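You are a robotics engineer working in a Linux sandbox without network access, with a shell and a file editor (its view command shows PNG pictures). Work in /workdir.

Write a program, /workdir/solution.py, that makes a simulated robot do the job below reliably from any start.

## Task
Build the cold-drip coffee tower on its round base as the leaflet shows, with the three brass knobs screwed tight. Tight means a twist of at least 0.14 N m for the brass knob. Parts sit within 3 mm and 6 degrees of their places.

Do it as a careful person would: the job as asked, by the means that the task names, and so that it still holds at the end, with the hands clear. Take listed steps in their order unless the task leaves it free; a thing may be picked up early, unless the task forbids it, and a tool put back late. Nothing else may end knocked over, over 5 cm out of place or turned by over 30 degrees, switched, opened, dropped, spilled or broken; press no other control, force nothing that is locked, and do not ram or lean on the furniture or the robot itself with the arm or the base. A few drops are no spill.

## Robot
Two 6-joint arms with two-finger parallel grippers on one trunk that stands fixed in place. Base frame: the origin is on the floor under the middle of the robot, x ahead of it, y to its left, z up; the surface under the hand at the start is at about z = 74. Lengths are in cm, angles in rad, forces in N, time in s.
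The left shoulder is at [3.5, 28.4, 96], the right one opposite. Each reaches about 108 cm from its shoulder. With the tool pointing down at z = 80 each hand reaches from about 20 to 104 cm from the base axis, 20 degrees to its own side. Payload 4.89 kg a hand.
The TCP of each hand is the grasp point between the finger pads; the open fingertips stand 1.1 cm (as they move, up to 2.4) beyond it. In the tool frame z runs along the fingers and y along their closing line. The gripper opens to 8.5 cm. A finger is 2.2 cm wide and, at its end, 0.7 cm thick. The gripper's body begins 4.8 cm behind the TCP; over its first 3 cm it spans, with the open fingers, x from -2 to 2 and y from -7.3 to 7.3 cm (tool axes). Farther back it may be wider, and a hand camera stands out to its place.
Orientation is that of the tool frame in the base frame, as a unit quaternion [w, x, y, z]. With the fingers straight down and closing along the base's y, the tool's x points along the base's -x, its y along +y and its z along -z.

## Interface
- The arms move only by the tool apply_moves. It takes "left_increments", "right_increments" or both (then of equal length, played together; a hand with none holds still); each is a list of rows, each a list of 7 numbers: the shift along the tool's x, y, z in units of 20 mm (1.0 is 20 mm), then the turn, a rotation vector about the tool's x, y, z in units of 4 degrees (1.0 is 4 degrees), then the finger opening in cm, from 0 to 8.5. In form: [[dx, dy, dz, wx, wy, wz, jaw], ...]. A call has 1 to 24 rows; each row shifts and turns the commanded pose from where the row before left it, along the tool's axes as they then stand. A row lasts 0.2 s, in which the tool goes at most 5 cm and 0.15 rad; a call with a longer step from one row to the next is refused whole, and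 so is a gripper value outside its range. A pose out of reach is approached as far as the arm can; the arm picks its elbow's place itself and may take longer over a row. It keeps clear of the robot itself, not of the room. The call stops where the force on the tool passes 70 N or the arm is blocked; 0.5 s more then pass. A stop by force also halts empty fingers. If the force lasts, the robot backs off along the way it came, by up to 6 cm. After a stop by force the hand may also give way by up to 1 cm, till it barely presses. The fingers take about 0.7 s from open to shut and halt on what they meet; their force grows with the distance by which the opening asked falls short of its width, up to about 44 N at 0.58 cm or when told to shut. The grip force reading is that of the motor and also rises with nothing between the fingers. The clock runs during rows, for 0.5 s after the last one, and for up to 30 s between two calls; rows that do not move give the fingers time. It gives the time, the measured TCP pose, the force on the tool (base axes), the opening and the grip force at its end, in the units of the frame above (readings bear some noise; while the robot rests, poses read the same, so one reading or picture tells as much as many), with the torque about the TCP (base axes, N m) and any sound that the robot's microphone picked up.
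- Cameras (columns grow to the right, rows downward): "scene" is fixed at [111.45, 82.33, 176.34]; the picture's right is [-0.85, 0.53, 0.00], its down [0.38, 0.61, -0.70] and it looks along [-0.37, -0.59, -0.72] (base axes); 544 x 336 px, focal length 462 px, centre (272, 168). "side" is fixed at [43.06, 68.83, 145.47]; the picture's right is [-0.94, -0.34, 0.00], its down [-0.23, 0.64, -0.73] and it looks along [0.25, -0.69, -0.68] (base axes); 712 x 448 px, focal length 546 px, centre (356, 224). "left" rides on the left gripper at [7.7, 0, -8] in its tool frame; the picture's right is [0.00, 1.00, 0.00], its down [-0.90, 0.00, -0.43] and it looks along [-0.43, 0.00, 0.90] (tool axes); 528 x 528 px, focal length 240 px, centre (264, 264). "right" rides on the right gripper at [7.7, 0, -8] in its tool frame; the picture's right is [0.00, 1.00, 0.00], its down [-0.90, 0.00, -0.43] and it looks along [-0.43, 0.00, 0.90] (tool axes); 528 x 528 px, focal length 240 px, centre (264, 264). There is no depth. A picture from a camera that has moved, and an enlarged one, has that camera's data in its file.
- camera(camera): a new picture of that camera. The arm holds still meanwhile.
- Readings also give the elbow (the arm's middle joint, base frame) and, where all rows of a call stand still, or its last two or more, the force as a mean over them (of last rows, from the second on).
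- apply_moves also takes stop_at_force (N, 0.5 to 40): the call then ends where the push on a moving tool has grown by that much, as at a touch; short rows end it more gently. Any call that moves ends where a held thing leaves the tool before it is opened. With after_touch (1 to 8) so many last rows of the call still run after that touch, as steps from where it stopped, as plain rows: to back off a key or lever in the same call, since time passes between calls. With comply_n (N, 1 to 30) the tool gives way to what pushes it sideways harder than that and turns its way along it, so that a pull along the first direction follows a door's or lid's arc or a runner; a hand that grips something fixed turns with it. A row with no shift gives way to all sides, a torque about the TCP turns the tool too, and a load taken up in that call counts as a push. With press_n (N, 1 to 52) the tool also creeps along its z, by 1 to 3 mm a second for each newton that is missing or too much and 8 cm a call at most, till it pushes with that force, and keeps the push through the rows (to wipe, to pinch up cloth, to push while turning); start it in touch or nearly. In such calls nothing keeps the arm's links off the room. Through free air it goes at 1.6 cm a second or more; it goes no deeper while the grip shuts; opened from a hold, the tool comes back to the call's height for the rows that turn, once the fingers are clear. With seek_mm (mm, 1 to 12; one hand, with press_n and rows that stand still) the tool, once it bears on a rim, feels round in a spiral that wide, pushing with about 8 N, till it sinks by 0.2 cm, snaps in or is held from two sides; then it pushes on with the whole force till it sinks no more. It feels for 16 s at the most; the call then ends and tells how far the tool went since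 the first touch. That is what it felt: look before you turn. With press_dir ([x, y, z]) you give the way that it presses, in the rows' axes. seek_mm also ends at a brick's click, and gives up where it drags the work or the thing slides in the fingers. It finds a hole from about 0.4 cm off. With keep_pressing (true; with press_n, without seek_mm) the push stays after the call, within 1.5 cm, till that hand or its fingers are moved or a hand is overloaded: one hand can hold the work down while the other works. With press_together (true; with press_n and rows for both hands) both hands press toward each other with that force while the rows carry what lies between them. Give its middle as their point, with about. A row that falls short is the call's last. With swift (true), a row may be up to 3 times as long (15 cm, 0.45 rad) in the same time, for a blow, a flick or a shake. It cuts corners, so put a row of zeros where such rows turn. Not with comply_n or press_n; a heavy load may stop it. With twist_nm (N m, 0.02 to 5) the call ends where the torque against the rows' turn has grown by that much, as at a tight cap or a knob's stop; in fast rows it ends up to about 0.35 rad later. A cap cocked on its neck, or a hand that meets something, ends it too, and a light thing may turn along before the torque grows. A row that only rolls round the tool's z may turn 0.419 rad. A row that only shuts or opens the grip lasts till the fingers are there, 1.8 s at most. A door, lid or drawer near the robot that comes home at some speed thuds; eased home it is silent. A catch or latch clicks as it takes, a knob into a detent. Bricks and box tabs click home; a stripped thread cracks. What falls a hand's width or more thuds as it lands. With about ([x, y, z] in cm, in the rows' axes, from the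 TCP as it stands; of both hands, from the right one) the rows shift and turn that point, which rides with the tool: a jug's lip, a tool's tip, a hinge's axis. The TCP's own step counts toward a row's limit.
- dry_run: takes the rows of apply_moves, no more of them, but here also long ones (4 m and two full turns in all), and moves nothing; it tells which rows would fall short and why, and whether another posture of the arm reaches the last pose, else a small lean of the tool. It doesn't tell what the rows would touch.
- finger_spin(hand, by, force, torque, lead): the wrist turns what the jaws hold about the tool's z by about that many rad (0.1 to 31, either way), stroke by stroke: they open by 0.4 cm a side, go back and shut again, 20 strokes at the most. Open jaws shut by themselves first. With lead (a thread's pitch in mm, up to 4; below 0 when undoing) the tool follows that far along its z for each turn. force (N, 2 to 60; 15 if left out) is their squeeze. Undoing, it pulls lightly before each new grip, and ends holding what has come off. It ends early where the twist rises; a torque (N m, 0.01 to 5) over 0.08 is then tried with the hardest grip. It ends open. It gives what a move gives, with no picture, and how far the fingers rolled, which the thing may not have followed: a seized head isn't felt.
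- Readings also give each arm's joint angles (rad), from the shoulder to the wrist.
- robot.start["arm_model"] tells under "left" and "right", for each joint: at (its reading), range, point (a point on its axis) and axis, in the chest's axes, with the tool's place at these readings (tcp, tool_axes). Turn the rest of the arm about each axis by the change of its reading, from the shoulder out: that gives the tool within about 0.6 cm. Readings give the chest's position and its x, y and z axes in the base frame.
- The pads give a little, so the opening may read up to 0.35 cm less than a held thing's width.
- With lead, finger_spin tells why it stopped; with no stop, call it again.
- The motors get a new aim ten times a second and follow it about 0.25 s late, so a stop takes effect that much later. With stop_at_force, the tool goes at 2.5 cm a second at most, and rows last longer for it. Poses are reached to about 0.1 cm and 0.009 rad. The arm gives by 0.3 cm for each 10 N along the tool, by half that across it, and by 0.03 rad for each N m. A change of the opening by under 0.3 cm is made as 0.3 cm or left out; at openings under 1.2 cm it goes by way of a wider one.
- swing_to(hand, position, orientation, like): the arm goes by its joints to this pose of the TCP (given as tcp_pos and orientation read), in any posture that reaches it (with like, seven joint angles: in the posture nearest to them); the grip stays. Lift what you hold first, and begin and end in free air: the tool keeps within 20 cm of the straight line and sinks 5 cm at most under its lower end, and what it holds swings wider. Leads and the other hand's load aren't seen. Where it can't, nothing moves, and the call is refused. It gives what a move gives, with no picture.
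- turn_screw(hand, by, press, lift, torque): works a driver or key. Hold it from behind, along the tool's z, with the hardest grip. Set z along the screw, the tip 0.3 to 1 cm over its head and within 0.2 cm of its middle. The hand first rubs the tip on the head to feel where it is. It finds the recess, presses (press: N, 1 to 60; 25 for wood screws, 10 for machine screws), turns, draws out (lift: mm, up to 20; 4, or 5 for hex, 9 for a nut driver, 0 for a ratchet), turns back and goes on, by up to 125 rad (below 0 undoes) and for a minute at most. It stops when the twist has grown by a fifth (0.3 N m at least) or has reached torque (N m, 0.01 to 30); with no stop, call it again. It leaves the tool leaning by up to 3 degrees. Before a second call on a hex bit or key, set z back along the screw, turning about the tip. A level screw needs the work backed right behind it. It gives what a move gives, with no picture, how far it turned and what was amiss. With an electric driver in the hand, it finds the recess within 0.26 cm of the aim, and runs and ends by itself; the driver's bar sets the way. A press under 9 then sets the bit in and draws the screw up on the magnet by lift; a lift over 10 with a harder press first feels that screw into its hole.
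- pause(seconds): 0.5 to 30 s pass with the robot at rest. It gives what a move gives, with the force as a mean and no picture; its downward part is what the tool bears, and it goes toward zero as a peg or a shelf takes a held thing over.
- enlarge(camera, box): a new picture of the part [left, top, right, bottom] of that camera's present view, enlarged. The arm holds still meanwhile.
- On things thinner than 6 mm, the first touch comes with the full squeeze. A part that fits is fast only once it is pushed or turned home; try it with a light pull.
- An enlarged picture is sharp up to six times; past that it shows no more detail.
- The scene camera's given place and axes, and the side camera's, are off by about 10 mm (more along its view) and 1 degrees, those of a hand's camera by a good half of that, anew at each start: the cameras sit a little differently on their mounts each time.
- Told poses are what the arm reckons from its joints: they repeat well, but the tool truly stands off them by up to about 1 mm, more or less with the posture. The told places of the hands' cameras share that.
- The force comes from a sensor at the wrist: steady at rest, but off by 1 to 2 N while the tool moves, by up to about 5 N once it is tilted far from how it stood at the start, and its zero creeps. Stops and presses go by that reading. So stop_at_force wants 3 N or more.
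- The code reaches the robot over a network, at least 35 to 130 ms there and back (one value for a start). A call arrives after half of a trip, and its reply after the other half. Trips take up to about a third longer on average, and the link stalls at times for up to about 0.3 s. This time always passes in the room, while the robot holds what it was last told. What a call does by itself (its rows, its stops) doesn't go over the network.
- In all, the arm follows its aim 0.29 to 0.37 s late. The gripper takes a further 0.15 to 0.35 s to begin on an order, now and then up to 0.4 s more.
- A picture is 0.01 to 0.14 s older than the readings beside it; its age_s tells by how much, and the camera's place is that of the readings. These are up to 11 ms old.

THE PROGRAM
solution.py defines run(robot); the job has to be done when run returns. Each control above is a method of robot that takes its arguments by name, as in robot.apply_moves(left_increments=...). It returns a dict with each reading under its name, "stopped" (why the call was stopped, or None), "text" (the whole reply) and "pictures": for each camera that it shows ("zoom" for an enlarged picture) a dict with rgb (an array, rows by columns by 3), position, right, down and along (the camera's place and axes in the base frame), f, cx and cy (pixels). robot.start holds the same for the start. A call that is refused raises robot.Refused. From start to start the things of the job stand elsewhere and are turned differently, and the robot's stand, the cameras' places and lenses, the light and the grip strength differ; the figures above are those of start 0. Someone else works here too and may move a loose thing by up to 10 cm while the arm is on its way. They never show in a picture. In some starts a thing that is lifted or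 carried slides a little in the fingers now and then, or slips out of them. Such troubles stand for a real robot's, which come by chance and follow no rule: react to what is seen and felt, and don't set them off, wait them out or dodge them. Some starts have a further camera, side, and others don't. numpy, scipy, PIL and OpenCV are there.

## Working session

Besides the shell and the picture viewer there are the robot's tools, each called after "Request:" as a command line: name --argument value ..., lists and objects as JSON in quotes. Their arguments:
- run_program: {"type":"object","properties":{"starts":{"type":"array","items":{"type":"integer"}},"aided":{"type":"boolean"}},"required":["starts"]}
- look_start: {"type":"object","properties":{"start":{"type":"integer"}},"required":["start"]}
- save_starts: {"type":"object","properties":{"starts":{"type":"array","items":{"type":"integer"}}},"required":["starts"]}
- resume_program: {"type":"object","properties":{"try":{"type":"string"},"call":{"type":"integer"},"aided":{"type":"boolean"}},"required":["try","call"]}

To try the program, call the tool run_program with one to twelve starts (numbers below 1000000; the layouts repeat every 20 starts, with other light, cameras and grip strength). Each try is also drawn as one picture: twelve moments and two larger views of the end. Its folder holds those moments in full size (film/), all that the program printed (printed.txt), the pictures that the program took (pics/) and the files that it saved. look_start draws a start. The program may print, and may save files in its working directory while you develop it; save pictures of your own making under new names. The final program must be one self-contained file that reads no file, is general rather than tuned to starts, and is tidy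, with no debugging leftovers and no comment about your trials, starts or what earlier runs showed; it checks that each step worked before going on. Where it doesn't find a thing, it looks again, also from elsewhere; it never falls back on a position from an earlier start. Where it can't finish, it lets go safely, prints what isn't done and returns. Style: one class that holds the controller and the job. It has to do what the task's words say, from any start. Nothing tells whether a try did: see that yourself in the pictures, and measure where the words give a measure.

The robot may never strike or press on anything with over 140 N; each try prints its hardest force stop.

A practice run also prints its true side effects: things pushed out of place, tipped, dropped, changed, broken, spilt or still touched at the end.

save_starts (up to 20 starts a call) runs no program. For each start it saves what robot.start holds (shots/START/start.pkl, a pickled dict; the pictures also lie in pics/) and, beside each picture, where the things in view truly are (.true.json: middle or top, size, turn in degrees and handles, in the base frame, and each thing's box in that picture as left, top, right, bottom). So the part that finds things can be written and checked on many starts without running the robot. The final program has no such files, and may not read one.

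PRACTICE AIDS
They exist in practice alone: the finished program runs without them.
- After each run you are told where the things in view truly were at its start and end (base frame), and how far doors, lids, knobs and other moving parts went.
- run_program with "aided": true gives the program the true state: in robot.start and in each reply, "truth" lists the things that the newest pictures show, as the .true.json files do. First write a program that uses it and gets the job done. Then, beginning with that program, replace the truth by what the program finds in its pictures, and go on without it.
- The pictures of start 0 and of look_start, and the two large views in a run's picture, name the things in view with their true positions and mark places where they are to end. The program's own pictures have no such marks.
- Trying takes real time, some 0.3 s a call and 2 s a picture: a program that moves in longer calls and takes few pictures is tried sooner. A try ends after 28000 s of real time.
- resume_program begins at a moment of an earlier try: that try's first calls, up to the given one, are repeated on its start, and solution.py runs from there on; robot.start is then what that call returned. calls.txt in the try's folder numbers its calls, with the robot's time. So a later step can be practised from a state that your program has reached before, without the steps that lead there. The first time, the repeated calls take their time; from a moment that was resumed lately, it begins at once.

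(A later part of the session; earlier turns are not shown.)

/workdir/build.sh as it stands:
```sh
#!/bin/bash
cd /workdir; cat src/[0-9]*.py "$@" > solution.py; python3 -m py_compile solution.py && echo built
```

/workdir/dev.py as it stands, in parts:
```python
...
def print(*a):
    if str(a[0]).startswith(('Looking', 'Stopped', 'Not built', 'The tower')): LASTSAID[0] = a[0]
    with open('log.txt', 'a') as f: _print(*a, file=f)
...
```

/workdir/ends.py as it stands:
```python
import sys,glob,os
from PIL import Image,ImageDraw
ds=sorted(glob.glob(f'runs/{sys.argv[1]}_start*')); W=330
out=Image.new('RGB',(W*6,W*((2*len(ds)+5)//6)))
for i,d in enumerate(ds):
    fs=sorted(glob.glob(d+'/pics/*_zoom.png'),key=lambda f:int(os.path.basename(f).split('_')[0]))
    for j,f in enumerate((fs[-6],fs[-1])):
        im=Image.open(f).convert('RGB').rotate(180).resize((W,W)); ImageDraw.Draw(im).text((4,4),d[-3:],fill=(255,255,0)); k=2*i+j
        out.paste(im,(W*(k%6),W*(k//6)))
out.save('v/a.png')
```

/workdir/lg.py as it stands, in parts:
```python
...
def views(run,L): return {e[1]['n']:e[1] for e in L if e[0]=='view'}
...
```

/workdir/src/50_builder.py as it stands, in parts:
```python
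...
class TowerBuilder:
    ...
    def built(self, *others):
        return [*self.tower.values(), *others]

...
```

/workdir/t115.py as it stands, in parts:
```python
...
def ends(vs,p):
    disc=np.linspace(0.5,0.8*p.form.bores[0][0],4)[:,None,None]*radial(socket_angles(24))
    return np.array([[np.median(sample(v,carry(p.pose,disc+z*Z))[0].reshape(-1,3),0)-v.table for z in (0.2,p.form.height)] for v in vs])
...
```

```bash
cd /workdir && sed -n '1,70p;94,153p;208,222p;246,490p' src/30_vision.py
```

```text
# ---------------------------------------------------------------- seeing

CAMERA_PLACE = np.array([7.7, 0.0, -8.0])   # in the tool's frame
CAMERA_PITCH = 0.445                        # between its line of sight and the tool's z
CAMERA = pose_of(CAMERA_PLACE, turn(-Y * CAMERA_PITCH) @ turn(Z * np.pi / 2))
PICTURE_SIZE, FOCAL_LENGTH = 528, 240
ARM_TO_ARM = (0.15,) * 3 + (0.005,) * 3     # how far the two arms' reckonings may disagree
COLOUR_WEIGHTS = (1.0, 1.4, 1.4)
REACHES = (0.6, 0.4, 0.25, 0.15, 0.1, 0.1)  # how far from a part's edges a fit looks, round after round
FAINT = 0.08                                # the step in a picture that counts as half an edge


def colour_planes(rgb):
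    """Brightness, redness and yellowness, on log scales so that shade leaves the last two alone."""
    r, g, b = np.moveaxis(np.log(cv2.GaussianBlur(rgb.astype(np.float32), (0, 0), 0.8) + 12), -1, 0)
    return np.dstack([(r + g + b) / 3, r - g, g - b])


def project(view, points):
    local = carry(inverse(view.pose), points)
    return view.middle + view.f * local[..., :2] / np.maximum(local[..., 2:], 1e-3)


def sample(view, points, image=None):
    """The colours at which a view shows points, and which of them lie in the picture."""
    pixels = (project(view, points) - 0.5).astype(np.float32)
    colours = cv2.remap(view.image if image is None else image, pixels.reshape(len(pixels), -1, 2), None,
                        cv2.INTER_LINEAR, borderMode=cv2.BORDER_REPLICATE)
    return colours.reshape(*pixels.shape[:-1], -1), ((pixels > 1) & (pixels < PICTURE_SIZE - 2)).all(-1)


def edge_field(colours):
    """The edges in a picture: their strength times the cosine and the sine of twice their direction."""
    dx, dy = (cv2.Sobel(colours, -1, *order, scale=0.25) * np.float32(COLOUR_WEIGHTS) for order in ((1, 0), (0, 1)))
    xx, yy, xy = (dx * dx).sum(2), (dy * dy).sum(2), (dx * dy).sum(2)
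    return np.dstack([xx - yy, 2 * xy]) / (xx + yy + np.float32(FAINT ** 2))[..., None]


def edges_along(view, field, points, along):
    """How strongly the edges of a field run along the given directions at points (-1 to 1)."""
    run = project(view, points + 0.01 * along) - project(view, points)
    angles = 2 * np.arctan2(run[..., 0], -run[..., 1])
    edges, inside = sample(view, points, field)
    return inside * (edges[..., 0] * np.cos(angles) + edges[..., 1] * np.sin(angles))


def behind_fingers(view, points):
    """Which points the camera's own gripper hides."""
    to_tool = inverse(view.tool)
    eye, local = carry(to_tool, view.pose[:3, 3]), carry(to_tool, points)
    hidden = np.zeros(local.shape[:-1], bool)
    for x in (2.0, 1.2, 0.4, -0.4, -1.2):
        share = (eye[0] - x) / np.maximum(eye[0] - local[..., 0], 1e-6)
        y, z = (np.abs(eye[1] + share * (local[..., 1] - eye[1])), eye[2] + share * (local[..., 2] - eye[2]))
        tip = tip_length(view.gap)
        pad = (x < 1.5) & (z < tip + 0.1) & (y > view.gap / 2 - 0.05) & (y < view.gap / 2 + 1.6)
        links = (z < tip - 3.2) & ((y > view.gap / 2 - 0.1 + 0.7 * np.minimum(z - tip + 4.5, 0)) | (z < -4.3))
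        hidden |= (share < 1) & (pad | links)
    return hidden


def behind_other_arm(view, points):
    middles, radii = view.other_arm
    sights, middles = points - view.pose[:3, 3], middles[0] - view.pose[:3, 3]
    along = np.minimum(unit(sights) @ middles.T, norm(sights)[:, None])
    aside = norm(middles) ** 2 - 2 * along * (unit(sights) @ middles.T) + along ** 2
    return ((aside < (1.1 * radii + 0.25) ** 2) & (along > 0)).any(1)


    colours, inside = zip(*(sample(view, line + s * along[:, None]) for s in (-0.07, 0.0, 0.07)))
    profile = np.mean(colours, 0) * COLOUR_WEIGHTS
    steps = norm(profile[:, 4:] - profile[:, :-4])
    before, here, after = steps[:, :-2], steps[:, 1:-1], steps[:, 2:]
    strength = here ** 2 / (here ** 2 + FAINT ** 2) * ((here >= before) & (here > after))
    merit = np.sqrt(here) * strength * np.exp(-2 * (offsets[3:-3] / reach) ** 2)
    best = (np.arange(len(points)), merit.argmax(1))
    fine = 0.5 * (after - before)[best] / np.maximum((2 * here - before - after)[best], 1e-6)
    return offsets[3:-3][best[1]] + step * np.clip(fine, -0.5, 0.5), strength[best] * inside[1].all(1), inside[1].all(1)


def edge_equations(view, form, pose, reach, screens=()):
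    """One view's evidence on a part's pose: edge points, directions across, offsets and weights."""
    points, along, across = seen_edges(view, form, pose, screens)
    if len(points):
        offset, strength, inside = find_edges(view, points, along, across, reach)
        return points[inside], across[inside], offset[inside], strength[inside]
    return points, across, np.zeros(0), np.zeros(0)


def robust_step(rows, offsets, weights, scale, prior, drift):
    """Least squares that discounts outliers; drift is how far the unknowns have left their priors."""
    step = np.zeros(rows.shape[1])
    stiffness = 1 / np.square(prior)
    for width in (2.0, 1.2, 0.8, 0.8):
        w = weights / (1 + ((offsets - rows @ step) / (width * scale)) ** 2) ** 2 / (9 * scale ** 2)
        step = np.linalg.solve((rows.T * w) @ rows + np.diag(stiffness), (rows.T * w) @ offsets - stiffness * drift)
    return step


def nudged(pose, step, frame):
    """A pose after a shift and a turn, both given in the axes and about the origin of a frame."""
    pose = frame @ pose_of(step[:3], turn(step[3:6])) @ inverse(frame) @ pose
    return pose_of(pose[:3, 3], turn(turn_vector(pose)))


def motion_rows(points, across, frame):
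    """How far edge points move across their edges for a small shift and turn in a frame."""
    return np.hstack([across @ frame[:3, :3], np.cross(points - frame[:3, 3], across) @ frame[:3, :3]])


def fit(views, form, pose, prior, reaches=REACHES, frame=None, screens=()):
    """Fits a part's pose to the edges in views; returns it with the share of its edges that were found.

    prior holds how far it may be off in shift and turn, along the axes of frame.
    """
    drift, quality = np.zeros(6), 0.0
    for reach in reaches if views else ():
        about = pose_of(carry(pose, form.height / 2 * Z)) if frame is None else frame
        found = [edge_equations(view, form, pose, reach, screens) for view in views]
        points, across, offsets, weights = (np.concatenate(column) for column in zip(*found))
        if len(points) < 12:
            return pose, 0.0
        rows = motion_rows(points, across, about)
        step = robust_step(rows, offsets, weights, 0.4 * reach, np.asarray(prior), drift)
        pose, drift = nudged(pose, step, about), drift + step
        quality = np.mean(weights * (np.abs(offsets - rows @ step) < 0.07))
    return pose, quality


    scores = np.zeros((len(moves), len(slides)))
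    for view in views:
        points, along, _ = seen_edges(view, part.form, part.pose, screens)
        points, along = points[::len(points) // 120 + 1], along[::len(points) // 120 + 1]
        field = cv2.GaussianBlur(edge_field(view.image), (0, 0), 0.05 * view.f / norm((pads - view.pose)[:3, 3]))
        for score, move in zip(scores, moves if len(points) else ()):
            score += edges_along(view, field, carry(move, points) + slides[:, None], along @ move[:3, :3].T).mean(1)
    poses, probe = [], part.form.edges[::len(part.form.edges) // 12, :3]
    for index in np.argsort(-scores, axis=None)[:3000]:
        pose = shifted(moves[index // len(slides)] @ part.pose, slides[index % len(slides)])
        if len(poses) < count and all(norm(carry(pose, probe) - carry(other, probe)).max() > 0.45 for other in poses):
            poses.append(pose)
    return poses


    return poses[merits.argmax() if merits.max() > 1.1 * merits[0] else 0]


# ---------------------------------------------------------------- finding

TABLE = 74.0
CELL = 0.25
ON_TABLE = (1, 1, 1e-3, 1e-4, 1e-4, 1e-4)       # priors for fit
TURNED_ON_TABLE = (1, 1, 1e-3, 1e-4, 1e-4, 0.2)
PROPPED = (1, 1, 1, 0.15, 0.15, 0.2)


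def table_tint(views, grid):
    """The colour that most of the table top has in a camera's views."""
    samples = [sample(view, grid + TABLE * Z) for view in views]
    return np.median(np.vstack([colours[inside] for colours, inside in samples]), 0)


def level_grid(middle, half_sizes):
    xs, ys = (np.arange(m - h, m + h, CELL) for m, h in zip(middle, half_sizes))
    return np.dstack(np.broadcast_arrays(xs[:, None], ys[None], 0.0))


def plan_view(view, grid, z):
    """A view redrawn on a level plane, less the table's colour, and where it shows that plane."""
    colours, inside = sample(view, grid + z * Z)
    inside[inside] = ~behind_fingers(view, grid[inside] + z * Z)
    return colours - view.table.astype(np.float32), inside.astype(np.float32)


def ring_kernel(inner, outer):
    size = int(outer / CELL) + 2
    a, b = np.mgrid[-size:size + 1, -size:size + 1] * CELL
    r = np.hypot(a, b)
    kernel = np.clip((outer - r) / CELL + 0.5, 0, 1) * np.clip((r - inner) / CELL + 0.5 + (inner <= 0), 0, 1)
    return (kernel / kernel.sum()).astype(np.float32), np.arctan2(a, b)


def ring_mean(image, inner, outer):
    return cv2.filter2D(image, -1, ring_kernel(inner, outer)[0], borderType=cv2.BORDER_CONSTANT)


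def roundness(colours, inside, radius, slack):
    """How well the edges of a plan view follow a circle about each of its cells."""
    kernel, angle = ring_kernel(radius - slack, radius + slack)
    return sum(cv2.filter2D(field * inside, -1, (kernel * wave).astype(np.float32), borderType=cv2.BORDER_CONSTANT)
               for field, wave in zip(cv2.split(edge_field(colours)), (np.cos(2 * angle), np.sin(2 * angle))))


def face_of(form):
    """The ring (inner radius, outer radius, z) on which a standing part shows its own colour."""
    if form.glass:
        return 1.0, 0.8 * form.rounds[0][0], form.height / 2
    if form.dome:
        return 0.0, 0.8 * form.radius, form.height - form.dome
    return max([bore[0] + 0.1 for bore in form.bores], default=0.0), form.radius - 0.15, form.height


def likeness(form, colour):
    """How much a colour, taken relative to the table's, is that of a part (0 to 1)."""
    size = norm(form.tint[1:])
    along = colour[..., 1:] @ form.tint[1:] / size
    aside = colour[..., 1:] @ np.array([-form.tint[2], form.tint[1]]) / size
    miss = ((colour[..., 0] - form.tint[0]) / 0.6) ** 2 + ((along - size) / (0.03 + 0.45 * size)) ** 2
    return np.exp(-0.5 * (miss + (aside / (0.05 + 0.25 * size)) ** 2))


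def peaks(score, grid, count, apart):
    score, places = score.copy(), []
    for _ in range(count):
        cell = np.unravel_index(score.argmax(), score.shape)
        if score[cell] <= 0.02:
            break
        places.append(grid[cell])
        score[norm(grid - grid[cell]) < apart] = 0
    return places


def likely_places(views, form, grid, foot, count):
    """Where a round part may stand with its foot at a height, the likeliest place first."""
    inner, outer, face_z = face_of(form)
    radius, _, rim_z = max(form.rounds, key=lambda piece: piece[2])
    total, seen = 0.0, 0.0
    for view in views:
        colours, inside = plan_view(view, grid, foot + rim_z)
        if inside.any():
            edge = roundness(colours, inside, radius, 0.12 + 0.03 * radius)
            share = ring_mean(inside, 0, radius + 0.3)
            if face_z != rim_z:
                colours, inside = plan_view(view, grid, foot + face_z)
            tint = ring_mean(colours * inside[..., None], inner, outer)
            tint /= ring_mean(inside, inner, outer)[..., None] + 1e-3
            total = total + share ** 2 * np.maximum(edge, 0) * (0.15 + likeness(form, tint))
            seen = seen + share ** 3
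    return peaks(total / (seen + 0.4), grid, count, min(form.radius, 3.0)) if np.ndim(total) else []


def showing(views, form, pose):
    """The views that show most of a part."""
    points = carry(pose, form.edges[::7, :3])
    return [v for v in views if np.mean(sample(v, points[None])[1] & ~behind_fingers(v, points)) > 0.7]


def colour_match(views, form, pose):
    inner, outer, z = face_of(form)
    points = carry(pose, np.linspace(inner, outer, 6)[1:-1, None, None] * radial(socket_angles(24)) + z * Z)
    matches = []
    for view in views:
        colours, inside = sample(view, points)
        inside &= ~behind_fingers(view, points)
        if inside.any():
            matches.append(likeness(form, np.median(colours[inside], 0) - view.table))
    return np.mean(matches) if matches else 0.0


def socket_yaw(views, form, pose):
    """The yaw at which the sockets of the base or a shelf fall on dark spots, and how dark the palest is."""
    angles = socket_angles(180)
    radii = SOCKET_RADIUS + np.linspace(-0.35, 0.35, 5)
    points = carry(pose, radii[:, None, None] * radial(angles) + form.height * Z)
    dark = []
    for view in views:
        colours, inside = sample(view, points)
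        bright = colours[..., 0].mean(0)
        around = np.minimum(np.roll(bright, 6), np.roll(bright, -6))
        dark.append(np.where(inside.all(0), around - bright, np.nan))
    dark = np.nansum(dark, 0) / np.maximum(np.isfinite(dark).sum(0), 1)
    dark = np.mean([np.roll(dark, k) for k in (-1, 0, 1)], 0).reshape(form.sockets, -1)
    best = np.minimum(dark, 0.5).mean(0).argmax()
    return angles[best], np.sort(dark[:, best])[form.sockets // 3]


def examine(views, name, pose):
    """Fits a part to where it roughly lies on the table; returns its pose and the trust in that (0 to 1)."""
    form = SHAPES[name]
    views = showing(views, form, pose)
    if not views:
        return pose, 0.0
    if not form.sockets:
        pose, quality = fit(views, form, pose, ON_TABLE, (0.4, 0.25, 0.15, 0.1))
        return pose, quality * np.sqrt(colour_match(views, form, pose))
    plain = shape(form.rounds, bores=form.bores)
    prior = (1, 1, 0.6, 1e-3, 1e-3, 0.2) if name == "base" else PROPPED
    leans = [0 * Z] if name == "base" else [0 * Z, *(0.15 * radial(socket_angles(3)))]
    guesses = [pose @ pose_of(3 * norm(lean) * Z, turn(lean)) for lean in leans]
    pose, quality = best_fit(fit(views, plain, guess, prior, (1, 0.8, 0.6, 0.4, 0.3)) for guess in guesses)
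    for _ in range(2):
        pose = pose @ upright(0 * Z, socket_yaw(views, form, pose)[0])
        pose, quality = fit(views, form, pose, prior, (0.6, 0.4, 0.25, 0.15, 0.1))
    six_holes = socket_yaw(views, SHAPES["middle shelf"], pose @ upright((form.height - 1.38) * Z))[1] > 0.15
    return pose, quality * (1.0 if six_holes == (form.sockets == 6) else 0.4)


def sightings_of(views, name, grid, table, count):
    """The places in a grid where a round part may be, as (trust, pose), the best first."""
    foot = table + (1.2 if "shelf" in name else 0.0)
    found = [examine(views, name, upright(place + foot * Z))[::-1]
             for place in likely_places(views, SHAPES[name], grid, foot, count)]
    return sorted(found, key=lambda sighting: -sighting[0])


def fit_mount(views, rough):
    """Finds how a hand's camera sits on its mount from views all round the base, whose pose is roughly known.

    Returns the mount, the base's pose and the share of its edges that they explain.
    """
    form, mount, drift, sighted = SHAPES["base"], np.eye(4), np.zeros(12), []
    base = upright([*rough[:2, 3], TABLE], yaw_of(rough))
    for view in views:
        for trust, pose in sightings_of([view], "base", level_grid(rough[:2, 3], (13, 13)), rough[2, 3], 1):
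            if trust > 0.55:
                pose = upright(pose[:3, 3], yaw_of(base) + wrap(yaw_of(pose) - yaw_of(base), 2 * np.pi / 3))
                sighted.append((view, inverse(view.pose) @ pose))
    if len(sighted) < 4:
        return mount, base, 0.0
    prior = np.array([2, 2, 0.08, 1e-3, 1e-3, 0.2] + [0.7] * 3 + [0.015] * 3)
    for stage, reach in enumerate((1.5, 0.6, 0.3, 0.2, 0.15, 0.1, 0.1, 0.1)):
        rows, offsets, weights = [], [], []
        for view, sighting in sighted:
            view.pose = view.told @ mount
            pose = view.pose @ sighting if stage < 3 else base
            points, across, offset, weight = edge_equations(view, form, pose, 0.1 if stage < 3 else reach)
            axes, arm = view.pose[:3, :3], points - view.pose[:3, 3]
            rows.append(np.hstack([across, np.cross(points - base[:3, 3], across),
                                   -across @ axes, -np.cross(arm, across) @ axes]))
            offsets.append(offset + np.sum(across * (points - carry(base @ inverse(pose), points)), 1))
            weights.append(weight)
        rows, offsets, weights = np.vstack(rows), np.concatenate(offsets), np.concatenate(weights)
        step = robust_step(rows, offsets, weights, 0.4 * reach, prior, drift)
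        base, mount = nudged(base, step, pose_of(base[:3, 3])), mount @ pose_of(step[6:9], turn(step[9:]))
        drift += step
    return mount, base, np.mean(weights * (np.abs(offsets - rows @ step) < 0.07))


def rack_poses(views, grid, count):
    """How the rack may stand: at places where all views show wood at each of its six posts, either way round."""
    hull, seen = 1.0, 0
    for view in views:
        plans = [plan_view(view, grid, TABLE + z) for z in (4.5, 7.5, 10.5)]
        wood = np.min([np.clip(c[..., 1] / 0.2, 0, 1) * np.clip(-c[..., 0] / 0.2, 0, 1) for c, _ in plans], 0)
        inside = np.min([inside for _, inside in plans], 0)
        hull, seen = np.minimum(hull, np.where(inside > 0, ring_mean(wood, 0, 0.8), 1)), seen + inside
    hull = np.sqrt(np.maximum(hull * (seen >= 2), 0)).astype(np.float32)
    posts = [place for name, place in RACK if "post" in name]
    gaps = [(u, v, 0) for u in (-3, 3) for v in (-3, 0, 3)]
    yaws, scores = np.linspace(0, np.pi, 45, False), []
    for yaw in yaws:
        kernel = np.zeros((61, 61), np.float32)
        for places, weight in ((posts, 1), (gaps, -1)):
            kernel[tuple(np.round(carry(upright(0 * Z, yaw), places)[:, :2].T / CELL).astype(int) + 30)] = weight
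        scores.append(cv2.filter2D(hull, -1, kernel, borderType=cv2.BORDER_CONSTANT))
    best_yaws = yaws[np.argmax(scores, 0)]
    return [upright(place + TABLE * Z, best_yaws.flat[norm(grid - place).argmin()] + half_turn)
            for place in peaks(np.max(scores, 0), grid, count, 2.5) for half_turn in (0, np.pi)]


def rack_parts(views, grid):
    """The trust in the best sighting of the rack, its blocks, and the posts and the stem in it."""
    choices = [(0.0, [], [])]
    for rack in rack_poses(views, grid, 4):
        for reaches in ((0.9, 0.6, 0.35, 0.2), (0.5, 0.3, 0.2)):
            blocks = [part_at("rack", rack @ pose_of(u * X)) for u in RACK_BLOCKS]
            posts = [part_at(name, rack @ pose_of(place)) for name, place in RACK[:6]]
            for post in posts:
                others = [other for other in blocks + posts if other is not post]
                post.pose, post.trust = fit(showing(views, post.form, post.pose), post.form, post.pose,
                                            TURNED_ON_TABLE, reaches, screens=others)
            rack = through([place for _, place in RACK[:6]], [post.pose[:3, 3] for post in posts],
                           [post.trust ** 3 + 1e-6 for post in posts])
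        parts = [part_at(name, rack @ pose_of(place), np.mean([post.trust for post in posts])) for name, place in RACK]
        choices.append((parts[0].trust, blocks, parts))
    return max(choices, key=lambda choice: choice[0])


def clutter_map(views, grid):
    """Which cells of a grid are anything but bare table."""
    odd, seen = 0.0, 0.0
    for view in views:
        colours, inside = plan_view(view, grid, TABLE)
        fine, coarse = (cv2.GaussianBlur(colours[..., 0], (0, 0), width) for width in (1.0, 3.0))
        odd = odd + inside * ((norm(colours[..., 1:]) > 0.16) | (np.abs(fine - coarse) > 0.09) | (coarse < -0.8))
        seen = seen + inside
    return (odd >= 0.6 * seen).astype(np.float32)
```

View /workdir/v/a.png

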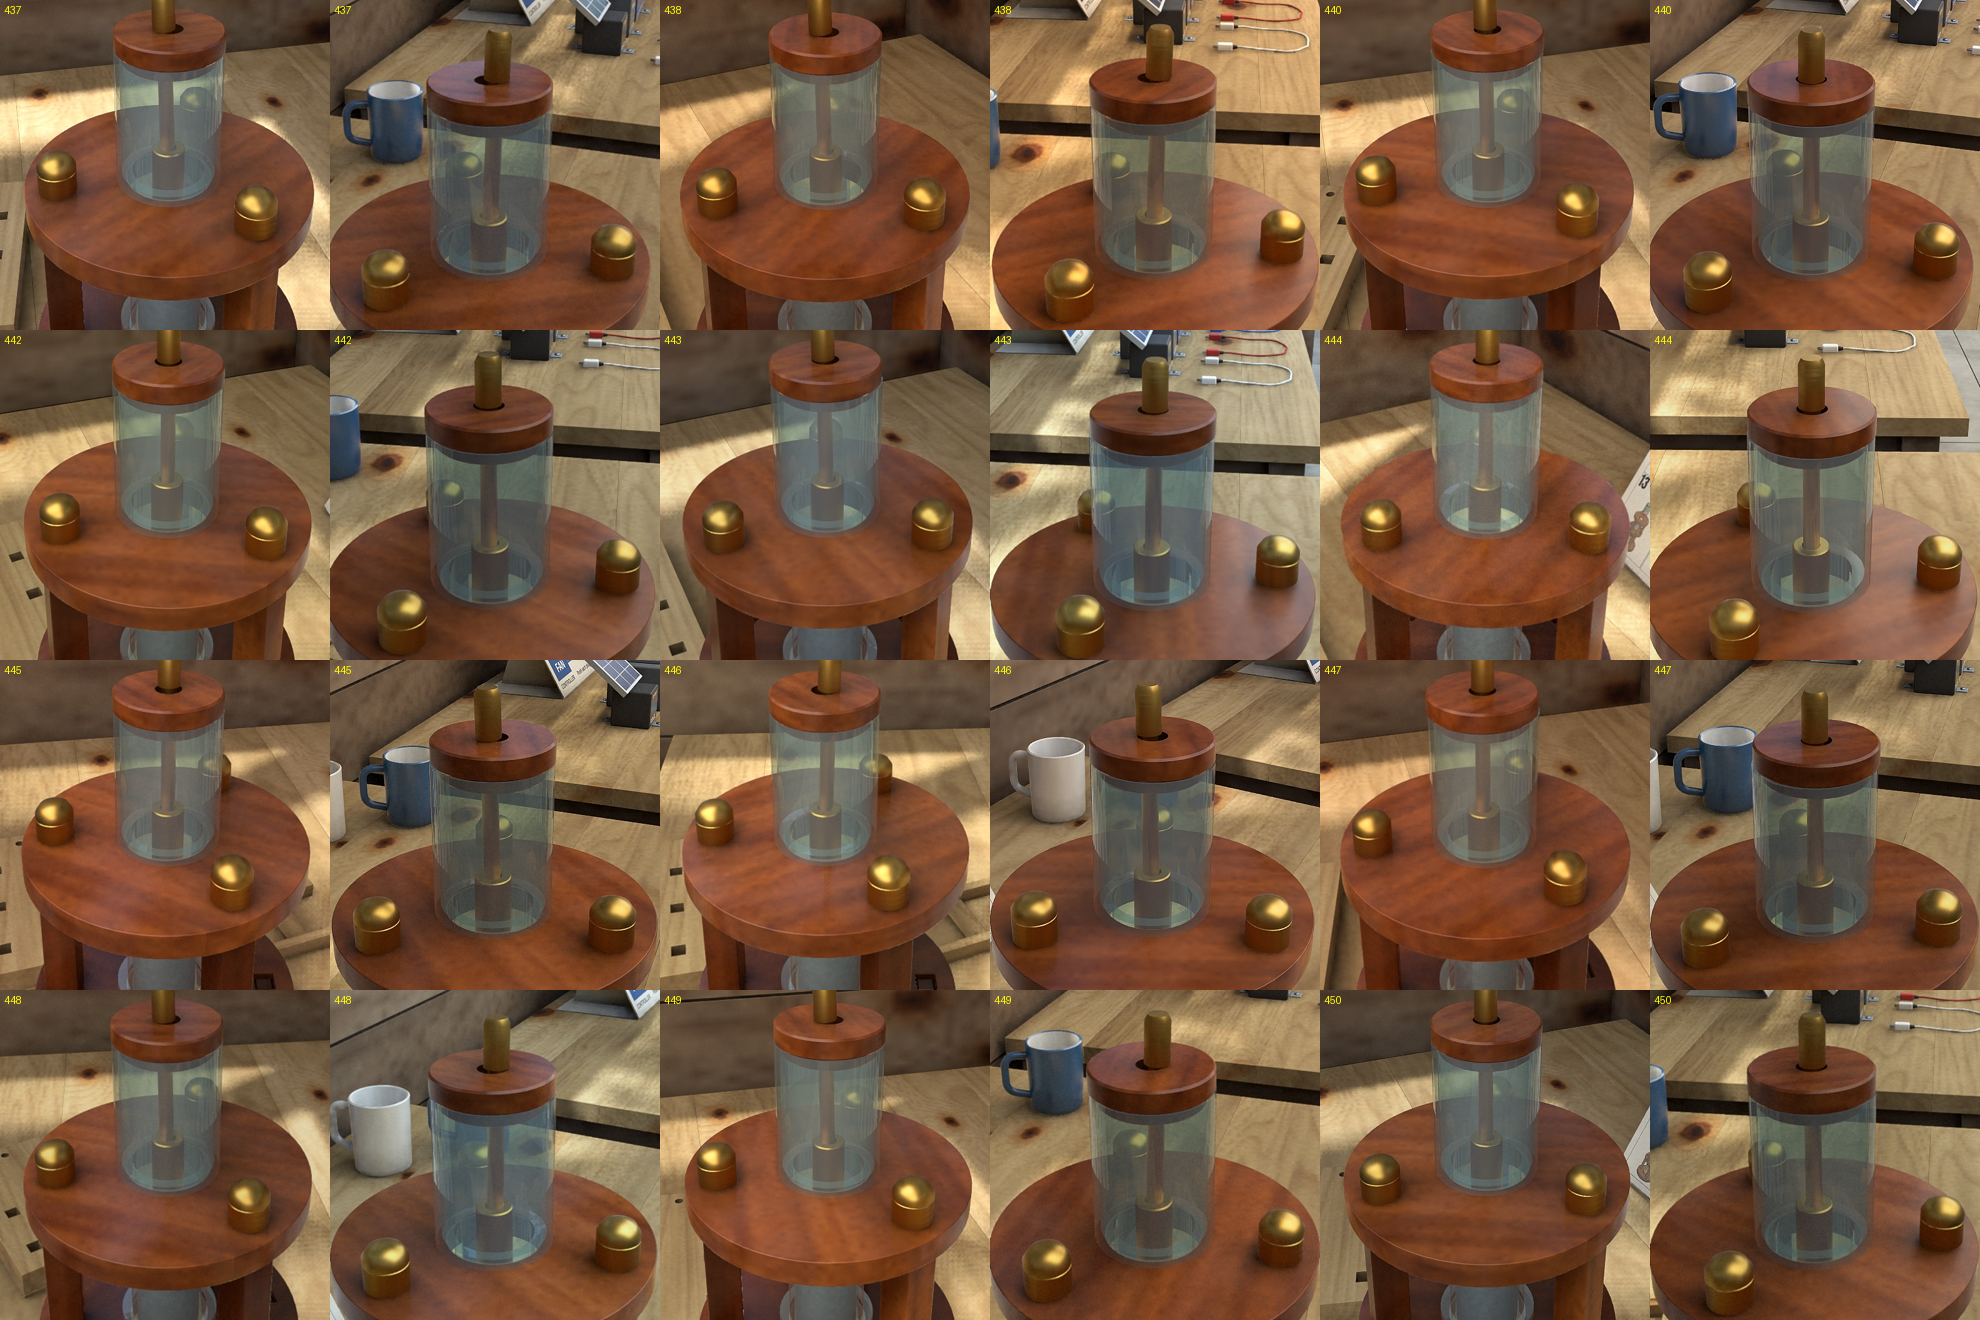

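```bash
cd /workdir
cat > /tmp/o.py <<'E'
LIMIT = 10500
def SETUP(b):
    g = np.random.default_rng(int(abs(np.dot([*b.reading['left_tcp_pos'], *b.reading['right_tcp_pos']], [1, 7, 31, 101, 331, 997])) * 10))
    DROPS.update({int(n): round(g.uniform(0.1, 0.9), 2) for n in (g.integers(1, 8), g.integers(8, 15), g.integers(15, 21))}); print('drops', DROPS)
E
./build.sh dev.py /tmp/o.py
```

```text
built
```

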